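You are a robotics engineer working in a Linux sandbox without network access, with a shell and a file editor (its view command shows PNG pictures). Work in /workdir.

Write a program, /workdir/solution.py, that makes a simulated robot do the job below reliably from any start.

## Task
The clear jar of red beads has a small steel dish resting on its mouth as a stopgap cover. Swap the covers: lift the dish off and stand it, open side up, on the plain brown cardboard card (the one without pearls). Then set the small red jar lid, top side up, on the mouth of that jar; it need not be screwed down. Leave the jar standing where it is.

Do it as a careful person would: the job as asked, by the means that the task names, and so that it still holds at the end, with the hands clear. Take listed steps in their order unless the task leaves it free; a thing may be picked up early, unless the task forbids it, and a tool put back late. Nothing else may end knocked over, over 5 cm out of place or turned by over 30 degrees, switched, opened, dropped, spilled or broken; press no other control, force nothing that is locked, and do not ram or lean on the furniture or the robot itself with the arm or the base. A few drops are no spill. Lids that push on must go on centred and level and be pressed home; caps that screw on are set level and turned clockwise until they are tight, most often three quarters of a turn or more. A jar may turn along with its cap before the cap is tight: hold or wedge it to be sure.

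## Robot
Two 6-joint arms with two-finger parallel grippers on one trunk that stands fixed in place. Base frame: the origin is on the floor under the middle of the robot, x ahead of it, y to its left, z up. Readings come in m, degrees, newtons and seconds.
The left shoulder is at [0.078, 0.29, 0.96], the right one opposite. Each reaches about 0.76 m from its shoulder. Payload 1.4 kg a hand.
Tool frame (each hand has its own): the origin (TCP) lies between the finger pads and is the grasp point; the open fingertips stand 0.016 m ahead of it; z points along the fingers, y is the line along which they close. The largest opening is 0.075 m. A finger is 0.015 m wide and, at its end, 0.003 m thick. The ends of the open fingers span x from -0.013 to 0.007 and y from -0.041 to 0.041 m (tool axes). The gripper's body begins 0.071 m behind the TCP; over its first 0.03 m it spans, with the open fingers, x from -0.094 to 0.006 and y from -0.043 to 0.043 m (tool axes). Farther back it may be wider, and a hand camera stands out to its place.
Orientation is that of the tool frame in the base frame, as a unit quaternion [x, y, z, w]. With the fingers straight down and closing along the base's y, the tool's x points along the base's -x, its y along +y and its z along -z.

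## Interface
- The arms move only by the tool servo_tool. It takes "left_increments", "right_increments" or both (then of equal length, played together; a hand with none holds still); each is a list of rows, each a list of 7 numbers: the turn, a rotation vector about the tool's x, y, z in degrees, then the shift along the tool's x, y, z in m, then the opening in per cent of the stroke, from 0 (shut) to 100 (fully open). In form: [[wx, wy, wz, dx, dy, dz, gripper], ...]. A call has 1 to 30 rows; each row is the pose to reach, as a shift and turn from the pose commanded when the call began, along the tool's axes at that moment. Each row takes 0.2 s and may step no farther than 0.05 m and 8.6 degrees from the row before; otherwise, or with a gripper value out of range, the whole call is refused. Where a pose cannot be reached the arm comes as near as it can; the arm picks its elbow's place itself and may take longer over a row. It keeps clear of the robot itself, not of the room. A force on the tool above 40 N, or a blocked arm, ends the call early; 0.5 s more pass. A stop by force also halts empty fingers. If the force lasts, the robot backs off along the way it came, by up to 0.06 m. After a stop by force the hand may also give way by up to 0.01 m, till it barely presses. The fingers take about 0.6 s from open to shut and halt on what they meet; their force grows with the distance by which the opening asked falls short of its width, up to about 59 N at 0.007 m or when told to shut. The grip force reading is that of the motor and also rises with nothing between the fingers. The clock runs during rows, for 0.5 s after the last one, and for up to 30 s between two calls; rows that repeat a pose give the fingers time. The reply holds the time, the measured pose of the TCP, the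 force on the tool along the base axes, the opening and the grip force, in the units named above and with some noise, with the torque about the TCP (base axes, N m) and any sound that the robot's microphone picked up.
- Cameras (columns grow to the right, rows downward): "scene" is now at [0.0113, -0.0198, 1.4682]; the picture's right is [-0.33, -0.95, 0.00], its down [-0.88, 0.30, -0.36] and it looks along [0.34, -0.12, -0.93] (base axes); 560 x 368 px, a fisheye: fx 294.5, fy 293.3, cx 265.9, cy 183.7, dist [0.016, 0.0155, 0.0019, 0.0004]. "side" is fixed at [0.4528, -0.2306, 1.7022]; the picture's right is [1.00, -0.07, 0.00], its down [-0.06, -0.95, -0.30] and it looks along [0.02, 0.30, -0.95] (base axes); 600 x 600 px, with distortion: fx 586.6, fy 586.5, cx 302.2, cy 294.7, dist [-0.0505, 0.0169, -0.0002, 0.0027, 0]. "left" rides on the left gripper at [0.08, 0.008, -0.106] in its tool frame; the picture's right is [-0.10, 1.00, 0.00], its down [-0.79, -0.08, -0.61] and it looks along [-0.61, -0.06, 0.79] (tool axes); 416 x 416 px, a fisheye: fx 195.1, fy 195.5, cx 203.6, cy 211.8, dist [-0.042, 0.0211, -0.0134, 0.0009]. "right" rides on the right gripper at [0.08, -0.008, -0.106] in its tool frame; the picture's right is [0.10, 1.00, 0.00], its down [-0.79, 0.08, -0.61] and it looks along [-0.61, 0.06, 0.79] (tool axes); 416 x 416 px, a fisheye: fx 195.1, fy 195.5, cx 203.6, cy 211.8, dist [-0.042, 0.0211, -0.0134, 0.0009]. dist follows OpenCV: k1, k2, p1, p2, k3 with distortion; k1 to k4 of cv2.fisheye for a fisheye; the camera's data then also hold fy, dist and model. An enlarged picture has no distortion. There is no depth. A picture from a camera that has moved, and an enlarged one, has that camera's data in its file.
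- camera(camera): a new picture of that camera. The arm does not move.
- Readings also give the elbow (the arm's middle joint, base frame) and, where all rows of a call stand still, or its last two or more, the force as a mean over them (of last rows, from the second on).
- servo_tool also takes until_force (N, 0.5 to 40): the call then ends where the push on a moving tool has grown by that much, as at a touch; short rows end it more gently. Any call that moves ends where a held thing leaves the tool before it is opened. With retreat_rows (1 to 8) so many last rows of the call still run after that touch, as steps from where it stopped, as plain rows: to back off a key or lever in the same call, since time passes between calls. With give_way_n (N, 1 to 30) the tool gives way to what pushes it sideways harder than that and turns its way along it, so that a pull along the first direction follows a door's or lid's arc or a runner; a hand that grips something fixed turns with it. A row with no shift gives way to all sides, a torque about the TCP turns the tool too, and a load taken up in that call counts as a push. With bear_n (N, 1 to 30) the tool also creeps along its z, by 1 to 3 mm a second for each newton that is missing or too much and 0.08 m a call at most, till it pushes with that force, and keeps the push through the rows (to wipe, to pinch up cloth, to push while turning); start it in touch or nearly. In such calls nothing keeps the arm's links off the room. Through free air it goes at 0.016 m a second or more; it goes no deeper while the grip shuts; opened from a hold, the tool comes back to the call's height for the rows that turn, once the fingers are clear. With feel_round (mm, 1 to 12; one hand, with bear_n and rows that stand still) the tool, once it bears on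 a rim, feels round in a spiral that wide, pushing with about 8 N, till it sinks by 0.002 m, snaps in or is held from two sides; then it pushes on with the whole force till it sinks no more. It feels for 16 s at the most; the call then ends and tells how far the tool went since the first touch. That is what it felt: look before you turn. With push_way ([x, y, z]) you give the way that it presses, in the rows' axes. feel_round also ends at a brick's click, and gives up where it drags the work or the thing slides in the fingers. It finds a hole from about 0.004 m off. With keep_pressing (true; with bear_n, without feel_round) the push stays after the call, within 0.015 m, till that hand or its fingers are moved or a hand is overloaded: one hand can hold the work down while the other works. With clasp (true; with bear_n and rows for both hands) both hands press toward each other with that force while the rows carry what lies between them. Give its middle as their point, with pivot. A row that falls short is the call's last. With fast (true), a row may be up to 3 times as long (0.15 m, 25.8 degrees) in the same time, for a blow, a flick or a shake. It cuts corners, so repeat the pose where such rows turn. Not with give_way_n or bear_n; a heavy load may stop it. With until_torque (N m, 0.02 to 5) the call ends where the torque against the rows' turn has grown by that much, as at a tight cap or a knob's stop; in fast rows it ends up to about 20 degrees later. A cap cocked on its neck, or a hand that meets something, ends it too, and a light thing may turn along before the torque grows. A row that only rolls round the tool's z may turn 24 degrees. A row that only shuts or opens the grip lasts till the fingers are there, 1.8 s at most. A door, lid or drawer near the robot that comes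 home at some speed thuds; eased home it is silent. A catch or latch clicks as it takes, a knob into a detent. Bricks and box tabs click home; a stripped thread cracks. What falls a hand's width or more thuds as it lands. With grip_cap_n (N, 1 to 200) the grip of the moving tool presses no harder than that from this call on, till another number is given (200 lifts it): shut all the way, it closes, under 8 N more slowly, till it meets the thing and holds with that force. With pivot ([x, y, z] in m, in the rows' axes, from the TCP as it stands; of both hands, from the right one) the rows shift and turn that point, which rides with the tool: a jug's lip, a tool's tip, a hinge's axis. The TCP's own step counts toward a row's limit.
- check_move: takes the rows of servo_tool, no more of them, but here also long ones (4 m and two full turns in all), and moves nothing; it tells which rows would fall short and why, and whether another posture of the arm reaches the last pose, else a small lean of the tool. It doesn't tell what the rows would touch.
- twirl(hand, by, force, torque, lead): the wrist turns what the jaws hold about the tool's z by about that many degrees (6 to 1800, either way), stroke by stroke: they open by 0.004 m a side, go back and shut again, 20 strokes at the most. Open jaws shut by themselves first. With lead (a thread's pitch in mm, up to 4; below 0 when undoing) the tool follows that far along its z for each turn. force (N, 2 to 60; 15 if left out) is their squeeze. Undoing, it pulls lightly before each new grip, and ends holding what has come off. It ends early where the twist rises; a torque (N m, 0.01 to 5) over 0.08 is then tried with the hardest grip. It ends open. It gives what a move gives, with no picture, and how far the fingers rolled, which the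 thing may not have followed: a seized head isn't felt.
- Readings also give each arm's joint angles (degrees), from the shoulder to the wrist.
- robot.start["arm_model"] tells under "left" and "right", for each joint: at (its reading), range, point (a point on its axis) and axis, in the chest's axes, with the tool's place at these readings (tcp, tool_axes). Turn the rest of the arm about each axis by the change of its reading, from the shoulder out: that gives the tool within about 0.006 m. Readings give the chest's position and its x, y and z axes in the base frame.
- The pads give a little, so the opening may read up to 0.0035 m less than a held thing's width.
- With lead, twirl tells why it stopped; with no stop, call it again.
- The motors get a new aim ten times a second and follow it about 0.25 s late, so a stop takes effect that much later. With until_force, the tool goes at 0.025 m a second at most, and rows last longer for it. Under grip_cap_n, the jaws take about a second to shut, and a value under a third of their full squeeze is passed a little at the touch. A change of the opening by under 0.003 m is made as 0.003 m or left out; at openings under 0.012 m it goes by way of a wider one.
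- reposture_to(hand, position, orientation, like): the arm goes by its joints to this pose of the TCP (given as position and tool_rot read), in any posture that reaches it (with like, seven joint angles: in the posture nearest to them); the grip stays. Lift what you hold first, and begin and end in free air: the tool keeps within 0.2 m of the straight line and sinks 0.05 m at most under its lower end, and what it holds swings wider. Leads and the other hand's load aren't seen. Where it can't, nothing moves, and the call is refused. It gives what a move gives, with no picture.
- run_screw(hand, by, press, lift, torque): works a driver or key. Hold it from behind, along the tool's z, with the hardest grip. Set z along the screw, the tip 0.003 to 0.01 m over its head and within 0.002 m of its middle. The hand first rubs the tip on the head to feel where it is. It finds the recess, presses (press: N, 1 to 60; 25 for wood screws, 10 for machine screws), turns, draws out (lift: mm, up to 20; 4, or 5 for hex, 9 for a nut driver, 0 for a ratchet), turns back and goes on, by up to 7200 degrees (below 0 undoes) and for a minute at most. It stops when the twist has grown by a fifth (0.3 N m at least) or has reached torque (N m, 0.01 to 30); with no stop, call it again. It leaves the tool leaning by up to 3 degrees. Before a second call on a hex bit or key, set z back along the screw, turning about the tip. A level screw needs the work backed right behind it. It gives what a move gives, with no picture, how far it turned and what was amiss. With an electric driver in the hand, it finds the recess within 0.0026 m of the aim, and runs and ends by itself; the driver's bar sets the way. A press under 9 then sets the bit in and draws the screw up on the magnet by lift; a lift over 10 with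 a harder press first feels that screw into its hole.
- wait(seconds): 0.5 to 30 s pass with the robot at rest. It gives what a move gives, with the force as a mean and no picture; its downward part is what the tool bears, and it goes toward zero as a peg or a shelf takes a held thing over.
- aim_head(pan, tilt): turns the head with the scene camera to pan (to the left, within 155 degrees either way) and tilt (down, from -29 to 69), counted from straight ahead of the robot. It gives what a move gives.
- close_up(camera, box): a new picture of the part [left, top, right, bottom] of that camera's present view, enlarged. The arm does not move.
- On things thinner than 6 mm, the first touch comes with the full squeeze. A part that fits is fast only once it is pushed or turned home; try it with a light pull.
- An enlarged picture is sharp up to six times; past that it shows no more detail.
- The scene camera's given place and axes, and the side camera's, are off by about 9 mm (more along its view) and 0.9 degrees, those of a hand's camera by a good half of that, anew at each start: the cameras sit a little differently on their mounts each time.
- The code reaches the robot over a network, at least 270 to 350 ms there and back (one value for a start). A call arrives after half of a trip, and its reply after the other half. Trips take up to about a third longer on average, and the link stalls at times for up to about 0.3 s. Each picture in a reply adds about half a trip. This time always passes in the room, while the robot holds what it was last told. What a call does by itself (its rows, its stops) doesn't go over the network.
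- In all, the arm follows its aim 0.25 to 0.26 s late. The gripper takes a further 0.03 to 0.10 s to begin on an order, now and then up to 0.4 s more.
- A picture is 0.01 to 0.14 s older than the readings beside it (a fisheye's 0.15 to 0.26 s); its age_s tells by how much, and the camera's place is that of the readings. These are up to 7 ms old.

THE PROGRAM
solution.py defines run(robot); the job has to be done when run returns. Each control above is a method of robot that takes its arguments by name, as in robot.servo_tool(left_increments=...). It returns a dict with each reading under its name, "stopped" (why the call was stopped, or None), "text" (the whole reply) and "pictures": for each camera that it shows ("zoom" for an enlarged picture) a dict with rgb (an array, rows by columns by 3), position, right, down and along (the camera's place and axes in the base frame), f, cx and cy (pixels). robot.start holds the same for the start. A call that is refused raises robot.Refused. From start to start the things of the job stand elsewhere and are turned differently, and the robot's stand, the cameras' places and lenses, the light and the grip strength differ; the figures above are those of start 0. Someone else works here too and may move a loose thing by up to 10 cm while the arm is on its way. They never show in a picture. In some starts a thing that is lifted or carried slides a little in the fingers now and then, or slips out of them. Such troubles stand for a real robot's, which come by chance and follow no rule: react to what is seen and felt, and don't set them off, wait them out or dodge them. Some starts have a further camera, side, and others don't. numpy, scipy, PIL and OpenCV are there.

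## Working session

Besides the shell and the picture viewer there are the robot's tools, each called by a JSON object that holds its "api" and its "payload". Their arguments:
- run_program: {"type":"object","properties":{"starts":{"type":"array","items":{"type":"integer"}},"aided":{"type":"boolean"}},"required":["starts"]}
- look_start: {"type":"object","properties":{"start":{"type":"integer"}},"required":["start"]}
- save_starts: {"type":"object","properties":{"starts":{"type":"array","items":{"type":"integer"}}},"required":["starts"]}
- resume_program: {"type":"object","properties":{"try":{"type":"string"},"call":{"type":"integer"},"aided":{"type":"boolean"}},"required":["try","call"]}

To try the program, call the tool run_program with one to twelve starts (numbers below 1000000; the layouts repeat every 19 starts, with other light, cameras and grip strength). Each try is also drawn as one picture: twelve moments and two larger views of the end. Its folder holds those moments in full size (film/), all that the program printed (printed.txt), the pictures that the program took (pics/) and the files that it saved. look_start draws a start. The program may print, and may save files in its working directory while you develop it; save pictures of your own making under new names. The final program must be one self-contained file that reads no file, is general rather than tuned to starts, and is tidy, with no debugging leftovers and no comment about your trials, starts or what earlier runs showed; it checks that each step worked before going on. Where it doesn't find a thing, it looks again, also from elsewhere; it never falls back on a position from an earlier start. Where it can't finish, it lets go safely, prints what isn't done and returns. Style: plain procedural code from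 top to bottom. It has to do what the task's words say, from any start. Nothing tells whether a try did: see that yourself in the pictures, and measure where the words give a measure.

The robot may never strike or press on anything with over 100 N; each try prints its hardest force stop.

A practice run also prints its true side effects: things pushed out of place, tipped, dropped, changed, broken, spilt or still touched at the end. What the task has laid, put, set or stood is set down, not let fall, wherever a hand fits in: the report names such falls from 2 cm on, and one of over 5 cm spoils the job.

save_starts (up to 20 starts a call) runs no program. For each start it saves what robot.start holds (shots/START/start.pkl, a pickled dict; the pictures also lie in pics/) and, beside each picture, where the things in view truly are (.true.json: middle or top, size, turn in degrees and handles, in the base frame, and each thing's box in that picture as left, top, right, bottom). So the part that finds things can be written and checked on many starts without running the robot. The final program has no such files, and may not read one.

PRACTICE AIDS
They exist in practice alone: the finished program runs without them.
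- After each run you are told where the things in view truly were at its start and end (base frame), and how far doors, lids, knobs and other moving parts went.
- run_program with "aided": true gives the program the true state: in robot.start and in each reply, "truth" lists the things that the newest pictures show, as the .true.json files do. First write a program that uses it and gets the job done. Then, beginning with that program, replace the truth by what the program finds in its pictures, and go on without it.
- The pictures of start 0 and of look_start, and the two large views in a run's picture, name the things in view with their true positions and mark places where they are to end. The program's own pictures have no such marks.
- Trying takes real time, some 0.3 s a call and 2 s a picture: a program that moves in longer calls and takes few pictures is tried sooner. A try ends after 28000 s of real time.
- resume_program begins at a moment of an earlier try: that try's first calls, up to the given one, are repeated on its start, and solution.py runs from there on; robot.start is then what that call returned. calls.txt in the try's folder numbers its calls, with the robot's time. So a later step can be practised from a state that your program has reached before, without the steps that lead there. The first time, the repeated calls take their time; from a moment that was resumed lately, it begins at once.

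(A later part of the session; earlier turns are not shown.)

```bash
cd /workdir; cat > tab.py <<'E'
import pickle,json,glob,sys
for s in range(20):
    d=pickle.load(open(f'shots/{s}/start.pkl','rb'))
    th={}
    for f in glob.glob(f'shots/{s}/pics/*.true.json'):
        for t in json.load(open(f))['things']: th[t['name']]=t
    print(s,list(d['pictures']),d['head pan, tilt'],d['left_position'],d['right_position'],d['chest position'])
    for n,t in th.items():
        print('    ',n,t['centre'],t.get('size'),t.get('yaw'),t.get('tilt'),t.get('foot_top_z'))
E
python3 tab.py
python3 - <<'E'
import pickle,numpy as np,cv2
for cam,n in (('side',4),('scene',4)):
    ims=[]
    for s in range(20):
        d=pickle.load(open(f'shots/{s}/start.pkl','rb'))
        im=d['pictures'][cam]['rgb'][:,:,::-1].copy() if cam in d['pictures'] else np.zeros((600,600,3),np.uint8)
        cv2.putText(im,str(s),(10,40),0,1.2,(0,255,255),2)
        ims.append(im)
    h=max(i.shape[0] for i in ims);w=max(i.shape[1] for i in ims)
    ims=[cv2.copyMakeBorder(i,0,h-i.shape[0],0,w-i.shape[1],0) for i in ims]
    for k in range(0,20,10):
        sub=ims[k:k+10]+[ims[0]*0]*2
        cv2.imwrite(f'pics/m_{cam}_{k}.png',np.vstack([np.hstack(sub[r*4:r*4+4]) for r in range(3)]))
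E
```

```text
0 ['scene', 'right', 'left', 'side'] [-19.0, 68.8] [0.3004, 0.1474, 0.9764] [0.318, -0.0987, 0.9768] [-0.0, -0.0001, 0.96]
     steel dish [0.576, 0.026, 0.865] [0.09, 0.088, 0.035] -131.0 0 [0.848, 0.883]
     plain winding card [0.428, 0.139, 0.761] [0.1, 0.06, 0.002] -42.0 0 [0.76, 0.762]
     jar lid [0.706, -0.157, 0.766] [0.046, 0.046, 0.013] -45.0 0 [0.76, 0.773]
     red bead jar [0.576, 0.026, 0.804] [0.054, 0.054, 0.088] -131.0 0 [0.76, 0.848]
     teal floss reel [0.413, 0.421, 0.786] [0.027, 0.027, 0.052] -45.0 0 [0.76, 0.812]
     teal floss [0.488, 0.376, 0.761] None None None None
     winder spindle [0.396, 0.523, 0.784] None None None None
1 ['scene', 'right', 'left', 'side'] [-19.3, 40.6] [0.2633, 0.0743, 1.0013] [0.3008, -0.1411, 0.9768] [-0.0001, 0.0, 0.9601]
     steel dish [0.501, -0.037, 0.865] [0.09, 0.088, 0.035] 1.0 0 [0.848, 0.883]
     plain winding card [0.463, 0.166, 0.761] [0.1, 0.06, 0.002] -117.0 0 [0.76, 0.762]
     jar lid [0.612, -0.179, 0.766] [0.046, 0.046, 0.013] -45.0 0 [0.76, 0.773]
     red bead jar [0.501, -0.037, 0.804] [0.054, 0.054, 0.088] 1.0 0 [0.76, 0.848]
     teal floss [0.382, 0.34, 0.761] None None None None
     teal floss reel [0.307, 0.385, 0.786] [0.027, 0.027, 0.052] -45.0 0 [0.76, 0.812]
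2 ['scene', 'right', 'left', 'side'] [-4.3, 43.6] [0.2974, 0.151, 0.9772] [0.3095, -0.1225, 1.002] [-0.0001, 0.0002, 0.96]
     steel dish [0.363, 0.011, 0.865] [0.09, 0.088, 0.035] -10.0 0 [0.848, 0.883]
     plain winding card [0.327, 0.157, 0.761] [0.1, 0.06, 0.002] -139.0 0 [0.76, 0.762]
     jar lid [0.572, -0.148, 0.766] [0.046, 0.046, 0.013] -45.0 0 [0.76, 0.773]
     red bead jar [0.363, 0.011, 0.804] [0.054, 0.054, 0.088] -11.0 0 [0.76, 0.848]
     teal floss [0.276, 0.376, 0.761] None None None None
     upper front lock [0.537, 0.3, 0.831] None None None None
     front leg section [0.552, 0.316, 0.867] None None None None
     lower front lock [0.532, 0.294, 0.805] None None None None
     front leg foot section [0.548, 0.31, 0.846] None None None None
     front tripod leg [0.564, 0.329, 0.919] None None None None
     teal floss reel [0.202, 0.421, 0.786] [0.027, 0.027, 0.052] -45.0 0 [0.76, 0.812]
     front leg brace [0.574, 0.338, 0.846] None None None None
     tripod [0.601, 0.368, 0.951] [0.05, 0.048, 0.238] -45.0 0 [0.832, 1.07]
     tilt lock knob [0.581, 0.371, 1.096] None None None None
     glass bowl [0.619, 0.21, 0.784] [0.11, 0.11, 0.048] -45.0 0 [0.76, 0.808]
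     pan head [0.603, 0.37, 1.083] None None None None
3 ['scene', 'right', 'left', 'side'] [35.3, 68.8] [0.3006, 0.142, 0.9773] [0.3054, -0.1344, 0.9776] [-0.0, -0.0001, 0.9601]
     steel dish [0.481, 0.058, 0.865] [0.09, 0.088, 0.035] 177.0 0 [0.848, 0.883]
     plain winding card [0.26, 0.068, 0.761] [0.1, 0.06, 0.002] 126.0 0 [0.76, 0.762]
     jar lid [0.544, -0.119, 0.766] [0.046, 0.046, 0.013] -45.0 0 [0.76, 0.773]
     red bead jar [0.481, 0.058, 0.804] [0.054, 0.054, 0.088] 177.0 0 [0.76, 0.848]
     teal floss [0.311, 0.34, 0.761] None None None None
     teal floss reel [0.237, 0.385, 0.786] [0.027, 0.027, 0.052] -45.0 0 [0.76, 0.812]
     upper front lock [0.573, 0.265, 0.831] None None None None
     front leg section [0.587, 0.281, 0.867] None None None None
     lower front lock [0.567, 0.259, 0.805] None None None None
     front leg foot section [0.583, 0.275, 0.846] None None None None
     front tripod leg [0.6, 0.294, 0.919] None None None None
     front leg brace [0.609, 0.303, 0.846] None None None None
     gold thread reel [0.468, 0.431, 0.786] [0.027, 0.027, 0.052] -45.0 0 [0.76, 0.812]
     tripod [0.636, 0.333, 0.951] [0.05, 0.048, 0.238] -45.0 0 [0.832, 1.07]
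     tilt lock knob [0.616, 0.336, 1.096] None None None None
     gold thread [0.479, 0.428, 0.76] None None None None
4 ['scene', 'right', 'left', 'side'] [-0.7, 46.1] [0.3053, 0.1393, 0.9772] [0.3165, -0.107, 0.9773] [0.0001, 0.0001, 0.9599]
     steel dish [0.412, 0.019, 0.865] [0.09, 0.088, 0.035] -130.0 0 [0.848, 0.883]
     plain winding card [0.364, 0.2, 0.761] [0.1, 0.06, 0.002] 32.0 0 [0.76, 0.762]
     jar lid [0.569, -0.145, 0.766] [0.046, 0.046, 0.013] -45.0 0 [0.76, 0.773]
     red bead jar [0.412, 0.019, 0.804] [0.054, 0.054, 0.088] -130.0 0 [0.76, 0.848]
     upper front lock [0.537, 0.3, 0.831] None None None None
     teal floss [0.276, 0.376, 0.761] None None None None
     front leg section [0.552, 0.316, 0.867] None None None None
     lower front lock [0.532, 0.294, 0.805] None None None None
     front leg foot section [0.547, 0.311, 0.846] None None None None
     front tripod leg [0.564, 0.329, 0.919] None None None None
     teal floss reel [0.201, 0.421, 0.786] [0.027, 0.027, 0.052] -45.0 0 [0.76, 0.812]
     front leg brace [0.574, 0.339, 0.846] None None None None
     tripod [0.601, 0.368, 0.951] [0.05, 0.048, 0.238] -45.0 0 [0.832, 1.07]
     glass bowl [0.619, 0.211, 0.784] [0.11, 0.11, 0.048] -45.0 0 [0.76, 0.808]
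     tilt lock knob [0.581, 0.371, 1.096] None None None None
     pan head [0.603, 0.37, 1.083] None None None None
5 ['scene', 'right', 'left', 'side'] [-26.4, 64.9] [0.3119, 0.1148, 0.9776] [0.3096, -0.1215, 0.9773] [0.0001, -0.0001, 0.9599]
     steel dish [0.53, 0.033, 0.865] [0.09, 0.088, 0.035] 143.0 0 [0.848, 0.883]
     plain winding card [0.406, 0.098, 0.761] [0.1, 0.06, 0.002] -143.0 0 [0.76, 0.762]
     jar lid [0.599, -0.193, 0.766] [0.046, 0.046, 0.013] -45.0 0 [0.76, 0.773]
     red bead jar [0.53, 0.033, 0.804] [0.054, 0.054, 0.088] 143.0 0 [0.76, 0.848]
     teal floss [0.382, 0.34, 0.761] None None None None
     teal floss reel [0.308, 0.385, 0.786] [0.027, 0.027, 0.052] -45.0 0 [0.76, 0.812]
     upper front lock [0.644, 0.264, 0.831] None None None None
     lower front lock [0.638, 0.258, 0.805] None None None None
     front leg section [0.658, 0.281, 0.867] None None None None
     front leg foot section [0.654, 0.275, 0.846] None None None None
     front tripod leg [0.67, 0.294, 0.919] None None None None
     winder spindle [0.29, 0.488, 0.784] None None None None
     gold thread reel [0.539, 0.431, 0.786] [0.027, 0.027, 0.052] -45.0 0 [0.76, 0.812]
     front leg brace [0.68, 0.303, 0.846] None None None None
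     gold thread [0.55, 0.428, 0.76] None None None None
     tilt lock knob [0.687, 0.336, 1.096] None None None None
6 ['scene', 'right', 'left', 'side'] [26.6, 62.0] [0.2943, 0.2633, 0.9766] [0.2698, -0.0449, 0.9765] [0.0, -0.0002, 0.9601]
     steel dish [0.419, 0.065, 0.865] [0.09, 0.088, 0.035] 128.0 0 [0.848, 0.883]
     plain winding card [0.25, 0.274, 0.761] [0.1, 0.06, 0.002] 37.0 0 [0.76, 0.762]
     jar lid [0.566, -0.013, 0.766] [0.046, 0.046, 0.013] -45.0 0 [0.76, 0.773]
     red bead jar [0.419, 0.065, 0.804] [0.054, 0.054, 0.088] 128.0 0 [0.76, 0.848]
     teal floss [0.276, 0.447, 0.761] None None None None
     upper front lock [0.537, 0.371, 0.831] None None None None
     front tripod leg [0.564, 0.4, 0.919] None None None None
     front leg foot section [0.547, 0.381, 0.846] None None None None
     lower front lock [0.532, 0.365, 0.805] None None None None
     teal floss reel [0.201, 0.492, 0.786] [0.027, 0.027, 0.052] -45.0 0 [0.76, 0.812]
     tripod [0.601, 0.439, 0.951] [0.05, 0.048, 0.238] -45.0 0 [0.832, 1.07]
     tilt lock knob [0.581, 0.442, 1.096] None None None None
     gold thread reel [0.432, 0.537, 0.786] [0.027, 0.027, 0.052] -45.0 0 [0.76, 0.812]
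     pan head [0.603, 0.441, 1.083] None None None None
     left tripod leg [0.586, 0.494, 0.919] None None None None
     gold thread [0.443, 0.534, 0.76] None None None None
7 ['scene', 'right', 'left', 'side'] [0.4, 68.8] [0.2623, 0.0664, 0.9767] [0.2441, -0.4785, 1.0233] [-0.0001, -0.0001, 0.9601]
     steel dish [0.51, -0.084, 0.865] [0.09, 0.088, 0.035] -18.0 0 [0.848, 0.883]
     plain winding card [0.275, 0.186, 0.761] [0.1, 0.06, 0.002] -143.0 0 [0.76, 0.762]
     jar lid [0.526, -0.195, 0.766] [0.046, 0.046, 0.013] -45.0 0 [0.76, 0.773]
     red bead jar [0.51, -0.084, 0.804] [0.054, 0.054, 0.088] -18.0 0 [0.76, 0.848]
     teal floss [0.311, 0.34, 0.761] None None None None
     teal floss reel [0.237, 0.385, 0.786] [0.027, 0.027, 0.052] -45.0 0 [0.76, 0.812]
     upper front lock [0.573, 0.264, 0.831] None None None None
     lower front lock [0.567, 0.258, 0.805] None None None None
     front leg foot section [0.583, 0.275, 0.846] None None None None
     front leg section [0.587, 0.281, 0.867] None None None None
     front tripod leg [0.6, 0.294, 0.919] None None None None
     front leg brace [0.609, 0.303, 0.846] None None None None
8 ['scene', 'right', 'left', 'side'] [11.8, 53.3] [0.3118, 0.1158, 0.9774] [0.3292, -0.2153, 0.9766] [0.0001, 0.0, 0.9599]
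     steel dish [0.532, -0.086, 0.865] [0.09, 0.088, 0.035] 102.0 0 [0.848, 0.883]
     plain winding card [0.474, 0.19, 0.761] [0.1, 0.06, 0.002] 69.0 0 [0.76, 0.762]
     jar lid [0.68, -0.185, 0.766] [0.046, 0.046, 0.013] -45.0 0 [0.76, 0.773]
     red bead jar [0.532, -0.086, 0.804] [0.054, 0.054, 0.088] 102.0 0 [0.76, 0.848]
     teal floss [0.382, 0.34, 0.761] None None None None
     teal floss reel [0.308, 0.385, 0.786] [0.027, 0.027, 0.052] -45.0 0 [0.76, 0.812]
     upper front lock [0.644, 0.264, 0.831] None None None None
     lower front lock [0.638, 0.258, 0.805] None None None None
     front leg section [0.658, 0.281, 0.867] None None None None
     front leg foot section [0.654, 0.275, 0.846] None None None None
     front tripod leg [0.67, 0.294, 0.919] None None None None
     winder spindle [0.29, 0.488, 0.784] None None None None
     gold thread reel [0.539, 0.431, 0.786] [0.027, 0.027, 0.052] -45.0 0 [0.76, 0.812]
     front leg brace [0.68, 0.303, 0.846] None None None None
     gold thread [0.55, 0.428, 0.76] None None None None
9 ['scene', 'right', 'left', 'side'] [-23.4, 41.1] [0.3004, 0.1481, 0.9768] [0.3116, -0.1203, 0.9768] [-0.0, 0.0001, 0.96]
     steel dish [0.486, 0.075, 0.865] [0.09, 0.088, 0.035] -153.0 0 [0.848, 0.883]
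     plain winding card [0.354, 0.137, 0.761] [0.1, 0.06, 0.002] 64.0 0 [0.76, 0.762]
     jar lid [0.596, -0.054, 0.766] [0.046, 0.046, 0.013] -45.0 0 [0.76, 0.773]
     red bead jar [0.486, 0.075, 0.804] [0.054, 0.054, 0.088] -153.0 0 [0.76, 0.848]
     teal floss [0.311, 0.411, 0.761] None None None None
     upper front lock [0.573, 0.335, 0.831] None None None None
     lower front lock [0.567, 0.329, 0.805] None None None None
     front leg section [0.587, 0.352, 0.867] None None None None
     front leg foot section [0.583, 0.346, 0.846] None None None None
     teal floss reel [0.237, 0.456, 0.786] [0.027, 0.027, 0.052] -45.0 0 [0.76, 0.812]
     front tripod leg [0.6, 0.365, 0.919] None None None None
     front leg brace [0.609, 0.374, 0.846] None None None None
     glass bowl [0.655, 0.246, 0.784] [0.11, 0.11, 0.048] -45.0 0 [0.76, 0.808]
     tripod [0.636, 0.403, 0.951] [0.05, 0.048, 0.238] -45.0 0 [0.832, 1.07]
     tilt lock knob [0.616, 0.407, 1.096] None None None None
     tassel floss [0.667, 0.106, 0.763] None None None None
10 ['scene', 'right', 'left', 'side'] [48.4, 68.8] [0.2918, 0.2664, 0.9764] [0.2717, -0.0136, 0.9767] [-0.0001, -0.0001, 0.9599]
     steel dish [0.568, 0.119, 0.865] [0.09, 0.088, 0.035] -90.0 0 [0.848, 0.883]
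     plain winding card [0.298, 0.321, 0.761] [0.1, 0.06, 0.002] -178.0 0 [0.76, 0.762]
     jar lid [0.646, -0.009, 0.766] [0.046, 0.046, 0.013] -45.0 0 [0.76, 0.773]
     red bead jar [0.568, 0.119, 0.804] [0.054, 0.054, 0.088] -90.0 0 [0.76, 0.848]
     teal floss [0.346, 0.517, 0.761] None None None None
     teal floss reel [0.272, 0.562, 0.786] [0.027, 0.027, 0.052] -45.0 0 [0.76, 0.812]
     upper front lock [0.608, 0.441, 0.831] None None None None
     lower front lock [0.602, 0.435, 0.805] None None None None
     front leg section [0.623, 0.458, 0.867] None None None None
     front leg foot section [0.618, 0.452, 0.846] None None None None
     front tripod leg [0.635, 0.471, 0.919] None None None None
     front leg brace [0.644, 0.48, 0.846] None None None None
     winder spindle [0.254, 0.665, 0.784] None None None None
     gold thread reel [0.503, 0.608, 0.786] [0.027, 0.027, 0.052] -45.0 0 [0.76, 0.812]
11 ['scene', 'right', 'left', 'side'] [36.6, 45.8] [0.2931, 0.1588, 1.0222] [0.3072, -0.1304, 0.9771] [0.0003, -0.0001, 0.9599]
     steel dish [0.399, 0.034, 0.865] [0.09, 0.088, 0.035] 63.0 0 [0.848, 0.883]
     plain winding card [0.333, 0.182, 0.761] [0.1, 0.06, 0.002] -151.0 0 [0.76, 0.762]
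     jar lid [0.56, -0.136, 0.766] [0.046, 0.046, 0.013] -45.0 0 [0.76, 0.773]
     red bead jar [0.399, 0.034, 0.804] [0.054, 0.054, 0.088] 63.0 0 [0.76, 0.848]
     front tripod leg [0.564, 0.329, 0.919] None None None None
     teal floss [0.276, 0.376, 0.761] None None None None
     front leg section [0.552, 0.316, 0.867] None None None None
     upper front lock [0.537, 0.3, 0.831] None None None None
     front leg foot section [0.547, 0.311, 0.846] None None None None
     lower front lock [0.532, 0.294, 0.805] None None None None
     teal floss reel [0.201, 0.421, 0.786] [0.027, 0.027, 0.052] -45.0 0 [0.76, 0.812]
     tilt lock knob [0.581, 0.371, 1.096] None None None None
     tripod [0.601, 0.368, 0.951] [0.05, 0.048, 0.238] -45.0 0 [0.832, 1.07]
     pan head [0.603, 0.37, 1.083] None None None None
     tilt handle [0.604, 0.393, 1.11] None None None None
     phone clamp jaw [0.603, 0.371, 1.177] None None None None
12 ['scene', 'right', 'left', 'side'] [33.4, 68.8] [0.3318, 0.216, 0.9771] [0.2737, -0.4462, 0.9752] [-0.0001, 0.0001, 0.96]
     steel dish [0.465, -0.04, 0.865] [0.09, 0.088, 0.035] 27.0 0 [0.848, 0.883]
     plain winding card [0.412, 0.281, 0.761] [0.1, 0.06, 0.002] -121.0 0 [0.76, 0.762]
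     jar lid [0.551, -0.056, 0.766] [0.046, 0.046, 0.013] -45.0 0 [0.76, 0.773]
     red bead jar [0.465, -0.04, 0.804] [0.054, 0.054, 0.088] 27.0 0 [0.76, 0.848]
     teal floss [0.311, 0.411, 0.761] None None None None
     upper front lock [0.573, 0.335, 0.831] None None None None
     front leg section [0.587, 0.352, 0.867] None None None None
     front tripod leg [0.6, 0.364, 0.919] None None None None
     front leg foot section [0.583, 0.346, 0.846] None None None None
     lower front lock [0.567, 0.329, 0.805] None None None None
     teal floss reel [0.237, 0.456, 0.786] [0.027, 0.027, 0.052] -45.0 0 [0.76, 0.812]
     front leg brace [0.609, 0.374, 0.846] None None None None
     tripod [0.636, 0.403, 0.951] [0.05, 0.048, 0.238] -45.0 0 [0.832, 1.07]
     tilt lock knob [0.616, 0.407, 1.096] None None None None
     gold thread reel [0.468, 0.502, 0.786] [0.027, 0.027, 0.052] -45.0 0 [0.76, 0.812]
     pan head [0.638, 0.405, 1.083] None None None None
13 ['scene', 'right', 'left', 'side'] [-7.6, 55.8] [0.3021, 0.1451, 0.977] [0.3181, -0.1036, 0.9772] [-0.0, 0.0001, 0.96]
     steel dish [0.654, 0.031, 0.865] [0.09, 0.088, 0.035] -100.0 0 [0.848, 0.883]
     plain winding card [0.52, 0.148, 0.761] [0.1, 0.06, 0.002] 132.0 0 [0.76, 0.762]
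     jar lid [0.6, -0.149, 0.766] [0.046, 0.046, 0.013] -90.0 0 [0.76, 0.773]
     red bead jar [0.654, 0.031, 0.804] [0.054, 0.054, 0.088] -100.0 0 [0.76, 0.848]
14 ['scene', 'right', 'left', 'side'] [36.2, 68.8] [0.3057, 0.2506, 0.9762] [0.2688, -0.0386, 0.9779] [-0.0001, -0.0001, 0.96]
     steel dish [0.453, 0.084, 0.865] [0.09, 0.088, 0.035] 168.0 0 [0.848, 0.883]
     plain winding card [0.319, 0.248, 0.761] [0.1, 0.06, 0.002] -86.0 0 [0.76, 0.762]
     jar lid [0.578, -0.012, 0.766] [0.046, 0.046, 0.013] -45.0 0 [0.76, 0.773]
     red bead jar [0.453, 0.084, 0.804] [0.054, 0.054, 0.088] 168.0 0 [0.76, 0.848]
     teal floss [0.347, 0.447, 0.761] None None None None
     teal floss reel [0.272, 0.492, 0.786] [0.027, 0.027, 0.052] -45.0 0 [0.76, 0.812]
     upper front lock [0.608, 0.371, 0.831] None None None None
     lower front lock [0.603, 0.365, 0.805] None None None None
     front leg section [0.623, 0.387, 0.867] None None None None
     front leg foot section [0.618, 0.381, 0.846] None None None None
     front tripod leg [0.635, 0.4, 0.919] None None None None
     gold thread reel [0.503, 0.537, 0.786] [0.027, 0.027, 0.052] -45.0 0 [0.76, 0.812]
     winder spindle [0.254, 0.594, 0.784] None None None None
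     gold thread [0.514, 0.534, 0.76] None None None None
     tilt lock knob [0.652, 0.442, 1.096] None None None None
     tripod [0.672, 0.439, 0.951] [0.05, 0.048, 0.238] -45.0 0 [0.832, 1.07]
15 ['scene', 'right', 'left', 'side'] [4.0, 56.7] [0.3193, 0.0943, 0.9779] [0.3225, -0.2257, 0.9767] [0.0001, -0.0001, 0.9599]
     steel dish [0.509, -0.059, 0.865] [0.09, 0.088, 0.035] 167.0 0 [0.848, 0.883]
     plain winding card [0.436, 0.021, 0.761] [0.1, 0.06, 0.002] -52.0 0 [0.76, 0.762]
     jar lid [0.627, -0.203, 0.766] [0.046, 0.046, 0.013] -45.0 0 [0.76, 0.773]
     red bead jar [0.509, -0.059, 0.804] [0.054, 0.054, 0.088] 167.0 0 [0.76, 0.848]
     teal floss [0.311, 0.34, 0.761] None None None None
     upper front lock [0.573, 0.264, 0.831] None None None None
     lower front lock [0.567, 0.258, 0.805] None None None None
     front leg section [0.587, 0.281, 0.867] None None None None
     front leg foot section [0.583, 0.275, 0.846] None None None None
     front tripod leg [0.6, 0.294, 0.919] None None None None
     teal floss reel [0.237, 0.385, 0.786] [0.027, 0.027, 0.052] -45.0 0 [0.76, 0.812]
     front leg brace [0.609, 0.303, 0.846] None None None None
     glass bowl [0.655, 0.175, 0.784] [0.11, 0.11, 0.048] -45.0 0 [0.76, 0.808]
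     tripod [0.636, 0.332, 0.951] [0.05, 0.048, 0.238] -45.0 0 [0.832, 1.07]
     tilt lock knob [0.616, 0.336, 1.096] None None None None
     gold thread reel [0.468, 0.431, 0.786] [0.027, 0.027, 0.052] -45.0 0 [0.76, 0.812]
16 ['scene', 'right', 'left', 'side'] [5.6, 60.3] [0.3196, 0.2304, 0.9764] [0.2662, -0.0627, 0.9771] [-0.0001, -0.0, 0.96]
     steel dish [0.549, 0.052, 0.865] [0.09, 0.088, 0.035] -32.0 0 [0.848, 0.883]
     plain winding card [0.37, 0.268, 0.761] [0.1, 0.06, 0.002] -152.0 0 [0.76, 0.762]
     jar lid [0.633, -0.018, 0.766] [0.046, 0.046, 0.013] -45.0 0 [0.76, 0.773]
     red bead jar [0.549, 0.052, 0.804] [0.054, 0.054, 0.088] -32.0 0 [0.76, 0.848]
     teal floss [0.347, 0.446, 0.761] None None None None
     teal floss reel [0.272, 0.491, 0.786] [0.027, 0.027, 0.052] -45.0 0 [0.76, 0.812]
     upper front lock [0.608, 0.37, 0.831] None None None None
     lower front lock [0.603, 0.364, 0.805] None None None None
     front leg section [0.623, 0.387, 0.867] None None None None
     front leg foot section [0.618, 0.381, 0.846] None None None None
     front tripod leg [0.635, 0.4, 0.919] None None None None
     front leg brace [0.644, 0.409, 0.846] None None None None
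     gold thread reel [0.503, 0.537, 0.786] [0.027, 0.027, 0.052] -45.0 0 [0.76, 0.812]
     tilt lock knob [0.652, 0.442, 1.096] None None None None
     tripod [0.672, 0.439, 0.951] [0.05, 0.048, 0.238] -45.0 0 [0.832, 1.07]
     winder spindle [0.255, 0.594, 0.784] None None None None
17 ['scene', 'right', 'left', 'side'] [24.8, 56.8] [0.3392, 0.1976, 0.9771] [0.2638, -0.0715, 0.9773] [-0.0001, -0.0, 0.96]
     steel dish [0.45, 0.071, 0.865] [0.09, 0.088, 0.035] 104.0 0 [0.848, 0.883]
     plain winding card [0.405, 0.245, 0.761] [0.1, 0.06, 0.002] -37.0 0 [0.76, 0.762]
     jar lid [0.633, -0.138, 0.766] [0.046, 0.046, 0.013] -45.0 0 [0.76, 0.773]
     red bead jar [0.45, 0.071, 0.804] [0.054, 0.054, 0.088] 104.0 0 [0.76, 0.848]
     teal floss [0.347, 0.376, 0.761] None None None None
     teal floss reel [0.272, 0.421, 0.786] [0.027, 0.027, 0.052] -45.0 0 [0.76, 0.812]
     upper front lock [0.608, 0.3, 0.831] None None None None
     front leg section [0.623, 0.316, 0.867] None None None None
     front leg foot section [0.618, 0.31, 0.846] None None None None
     lower front lock [0.603, 0.294, 0.805] None None None None
     front tripod leg [0.635, 0.329, 0.919] None None None None
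     front leg brace [0.644, 0.338, 0.846] None None None None
     gold thread reel [0.503, 0.466, 0.786] [0.027, 0.027, 0.052] -45.0 0 [0.76, 0.812]
     tripod [0.672, 0.368, 0.951] [0.05, 0.048, 0.238] -45.0 0 [0.832, 1.07]
     tilt lock knob [0.652, 0.371, 1.096] None None None None
     gold thread [0.514, 0.464, 0.76] None None None None
18 ['scene', 'right', 'left', 'side'] [47.4, 68.8] [0.278, 0.1868, 1.0083] [0.2654, -0.064, 0.9771] [0.0, 0.0, 0.96]
     steel dish [0.577, 0.184, 0.865] [0.09, 0.088, 0.035] 16.0 0 [0.848, 0.883]
     plain winding card [0.344, 0.163, 0.761] [0.1, 0.06, 0.002] 177.0 0 [0.76, 0.762]
     jar lid [0.628, 0.048, 0.766] [0.046, 0.046, 0.013] -45.0 0 [0.76, 0.773]
     red bead jar [0.577, 0.184, 0.804] [0.054, 0.054, 0.088] 16.0 0 [0.76, 0.848]
     teal floss [0.346, 0.517, 0.761] None None None None
     teal floss reel [0.272, 0.562, 0.786] [0.027, 0.027, 0.052] -45.0 0 [0.76, 0.812]
19 ['scene', 'right', 'left', 'side'] [13.7, 68.8] [0.2987, 0.1467, 0.9769] [0.3012, -0.1384, 0.9764] [0.0001, -0.0001, 0.9599]
     steel dish [0.576, 0.026, 0.865] [0.09, 0.088, 0.035] -131.0 0 [0.848, 0.883]
     plain winding card [0.428, 0.139, 0.761] [0.1, 0.06, 0.002] -42.0 0 [0.76, 0.762]
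     jar lid [0.706, -0.157, 0.766] [0.046, 0.046, 0.013] -45.0 0 [0.76, 0.773]
     red bead jar [0.576, 0.026, 0.804] [0.054, 0.054, 0.088] -131.0 0 [0.76, 0.848]
     teal floss reel [0.413, 0.421, 0.786] [0.027, 0.027, 0.052] -45.0 0 [0.76, 0.812]
     teal floss [0.488, 0.376, 0.761] None None None None
     winder spindle [0.396, 0.523, 0.784] None None None None
```

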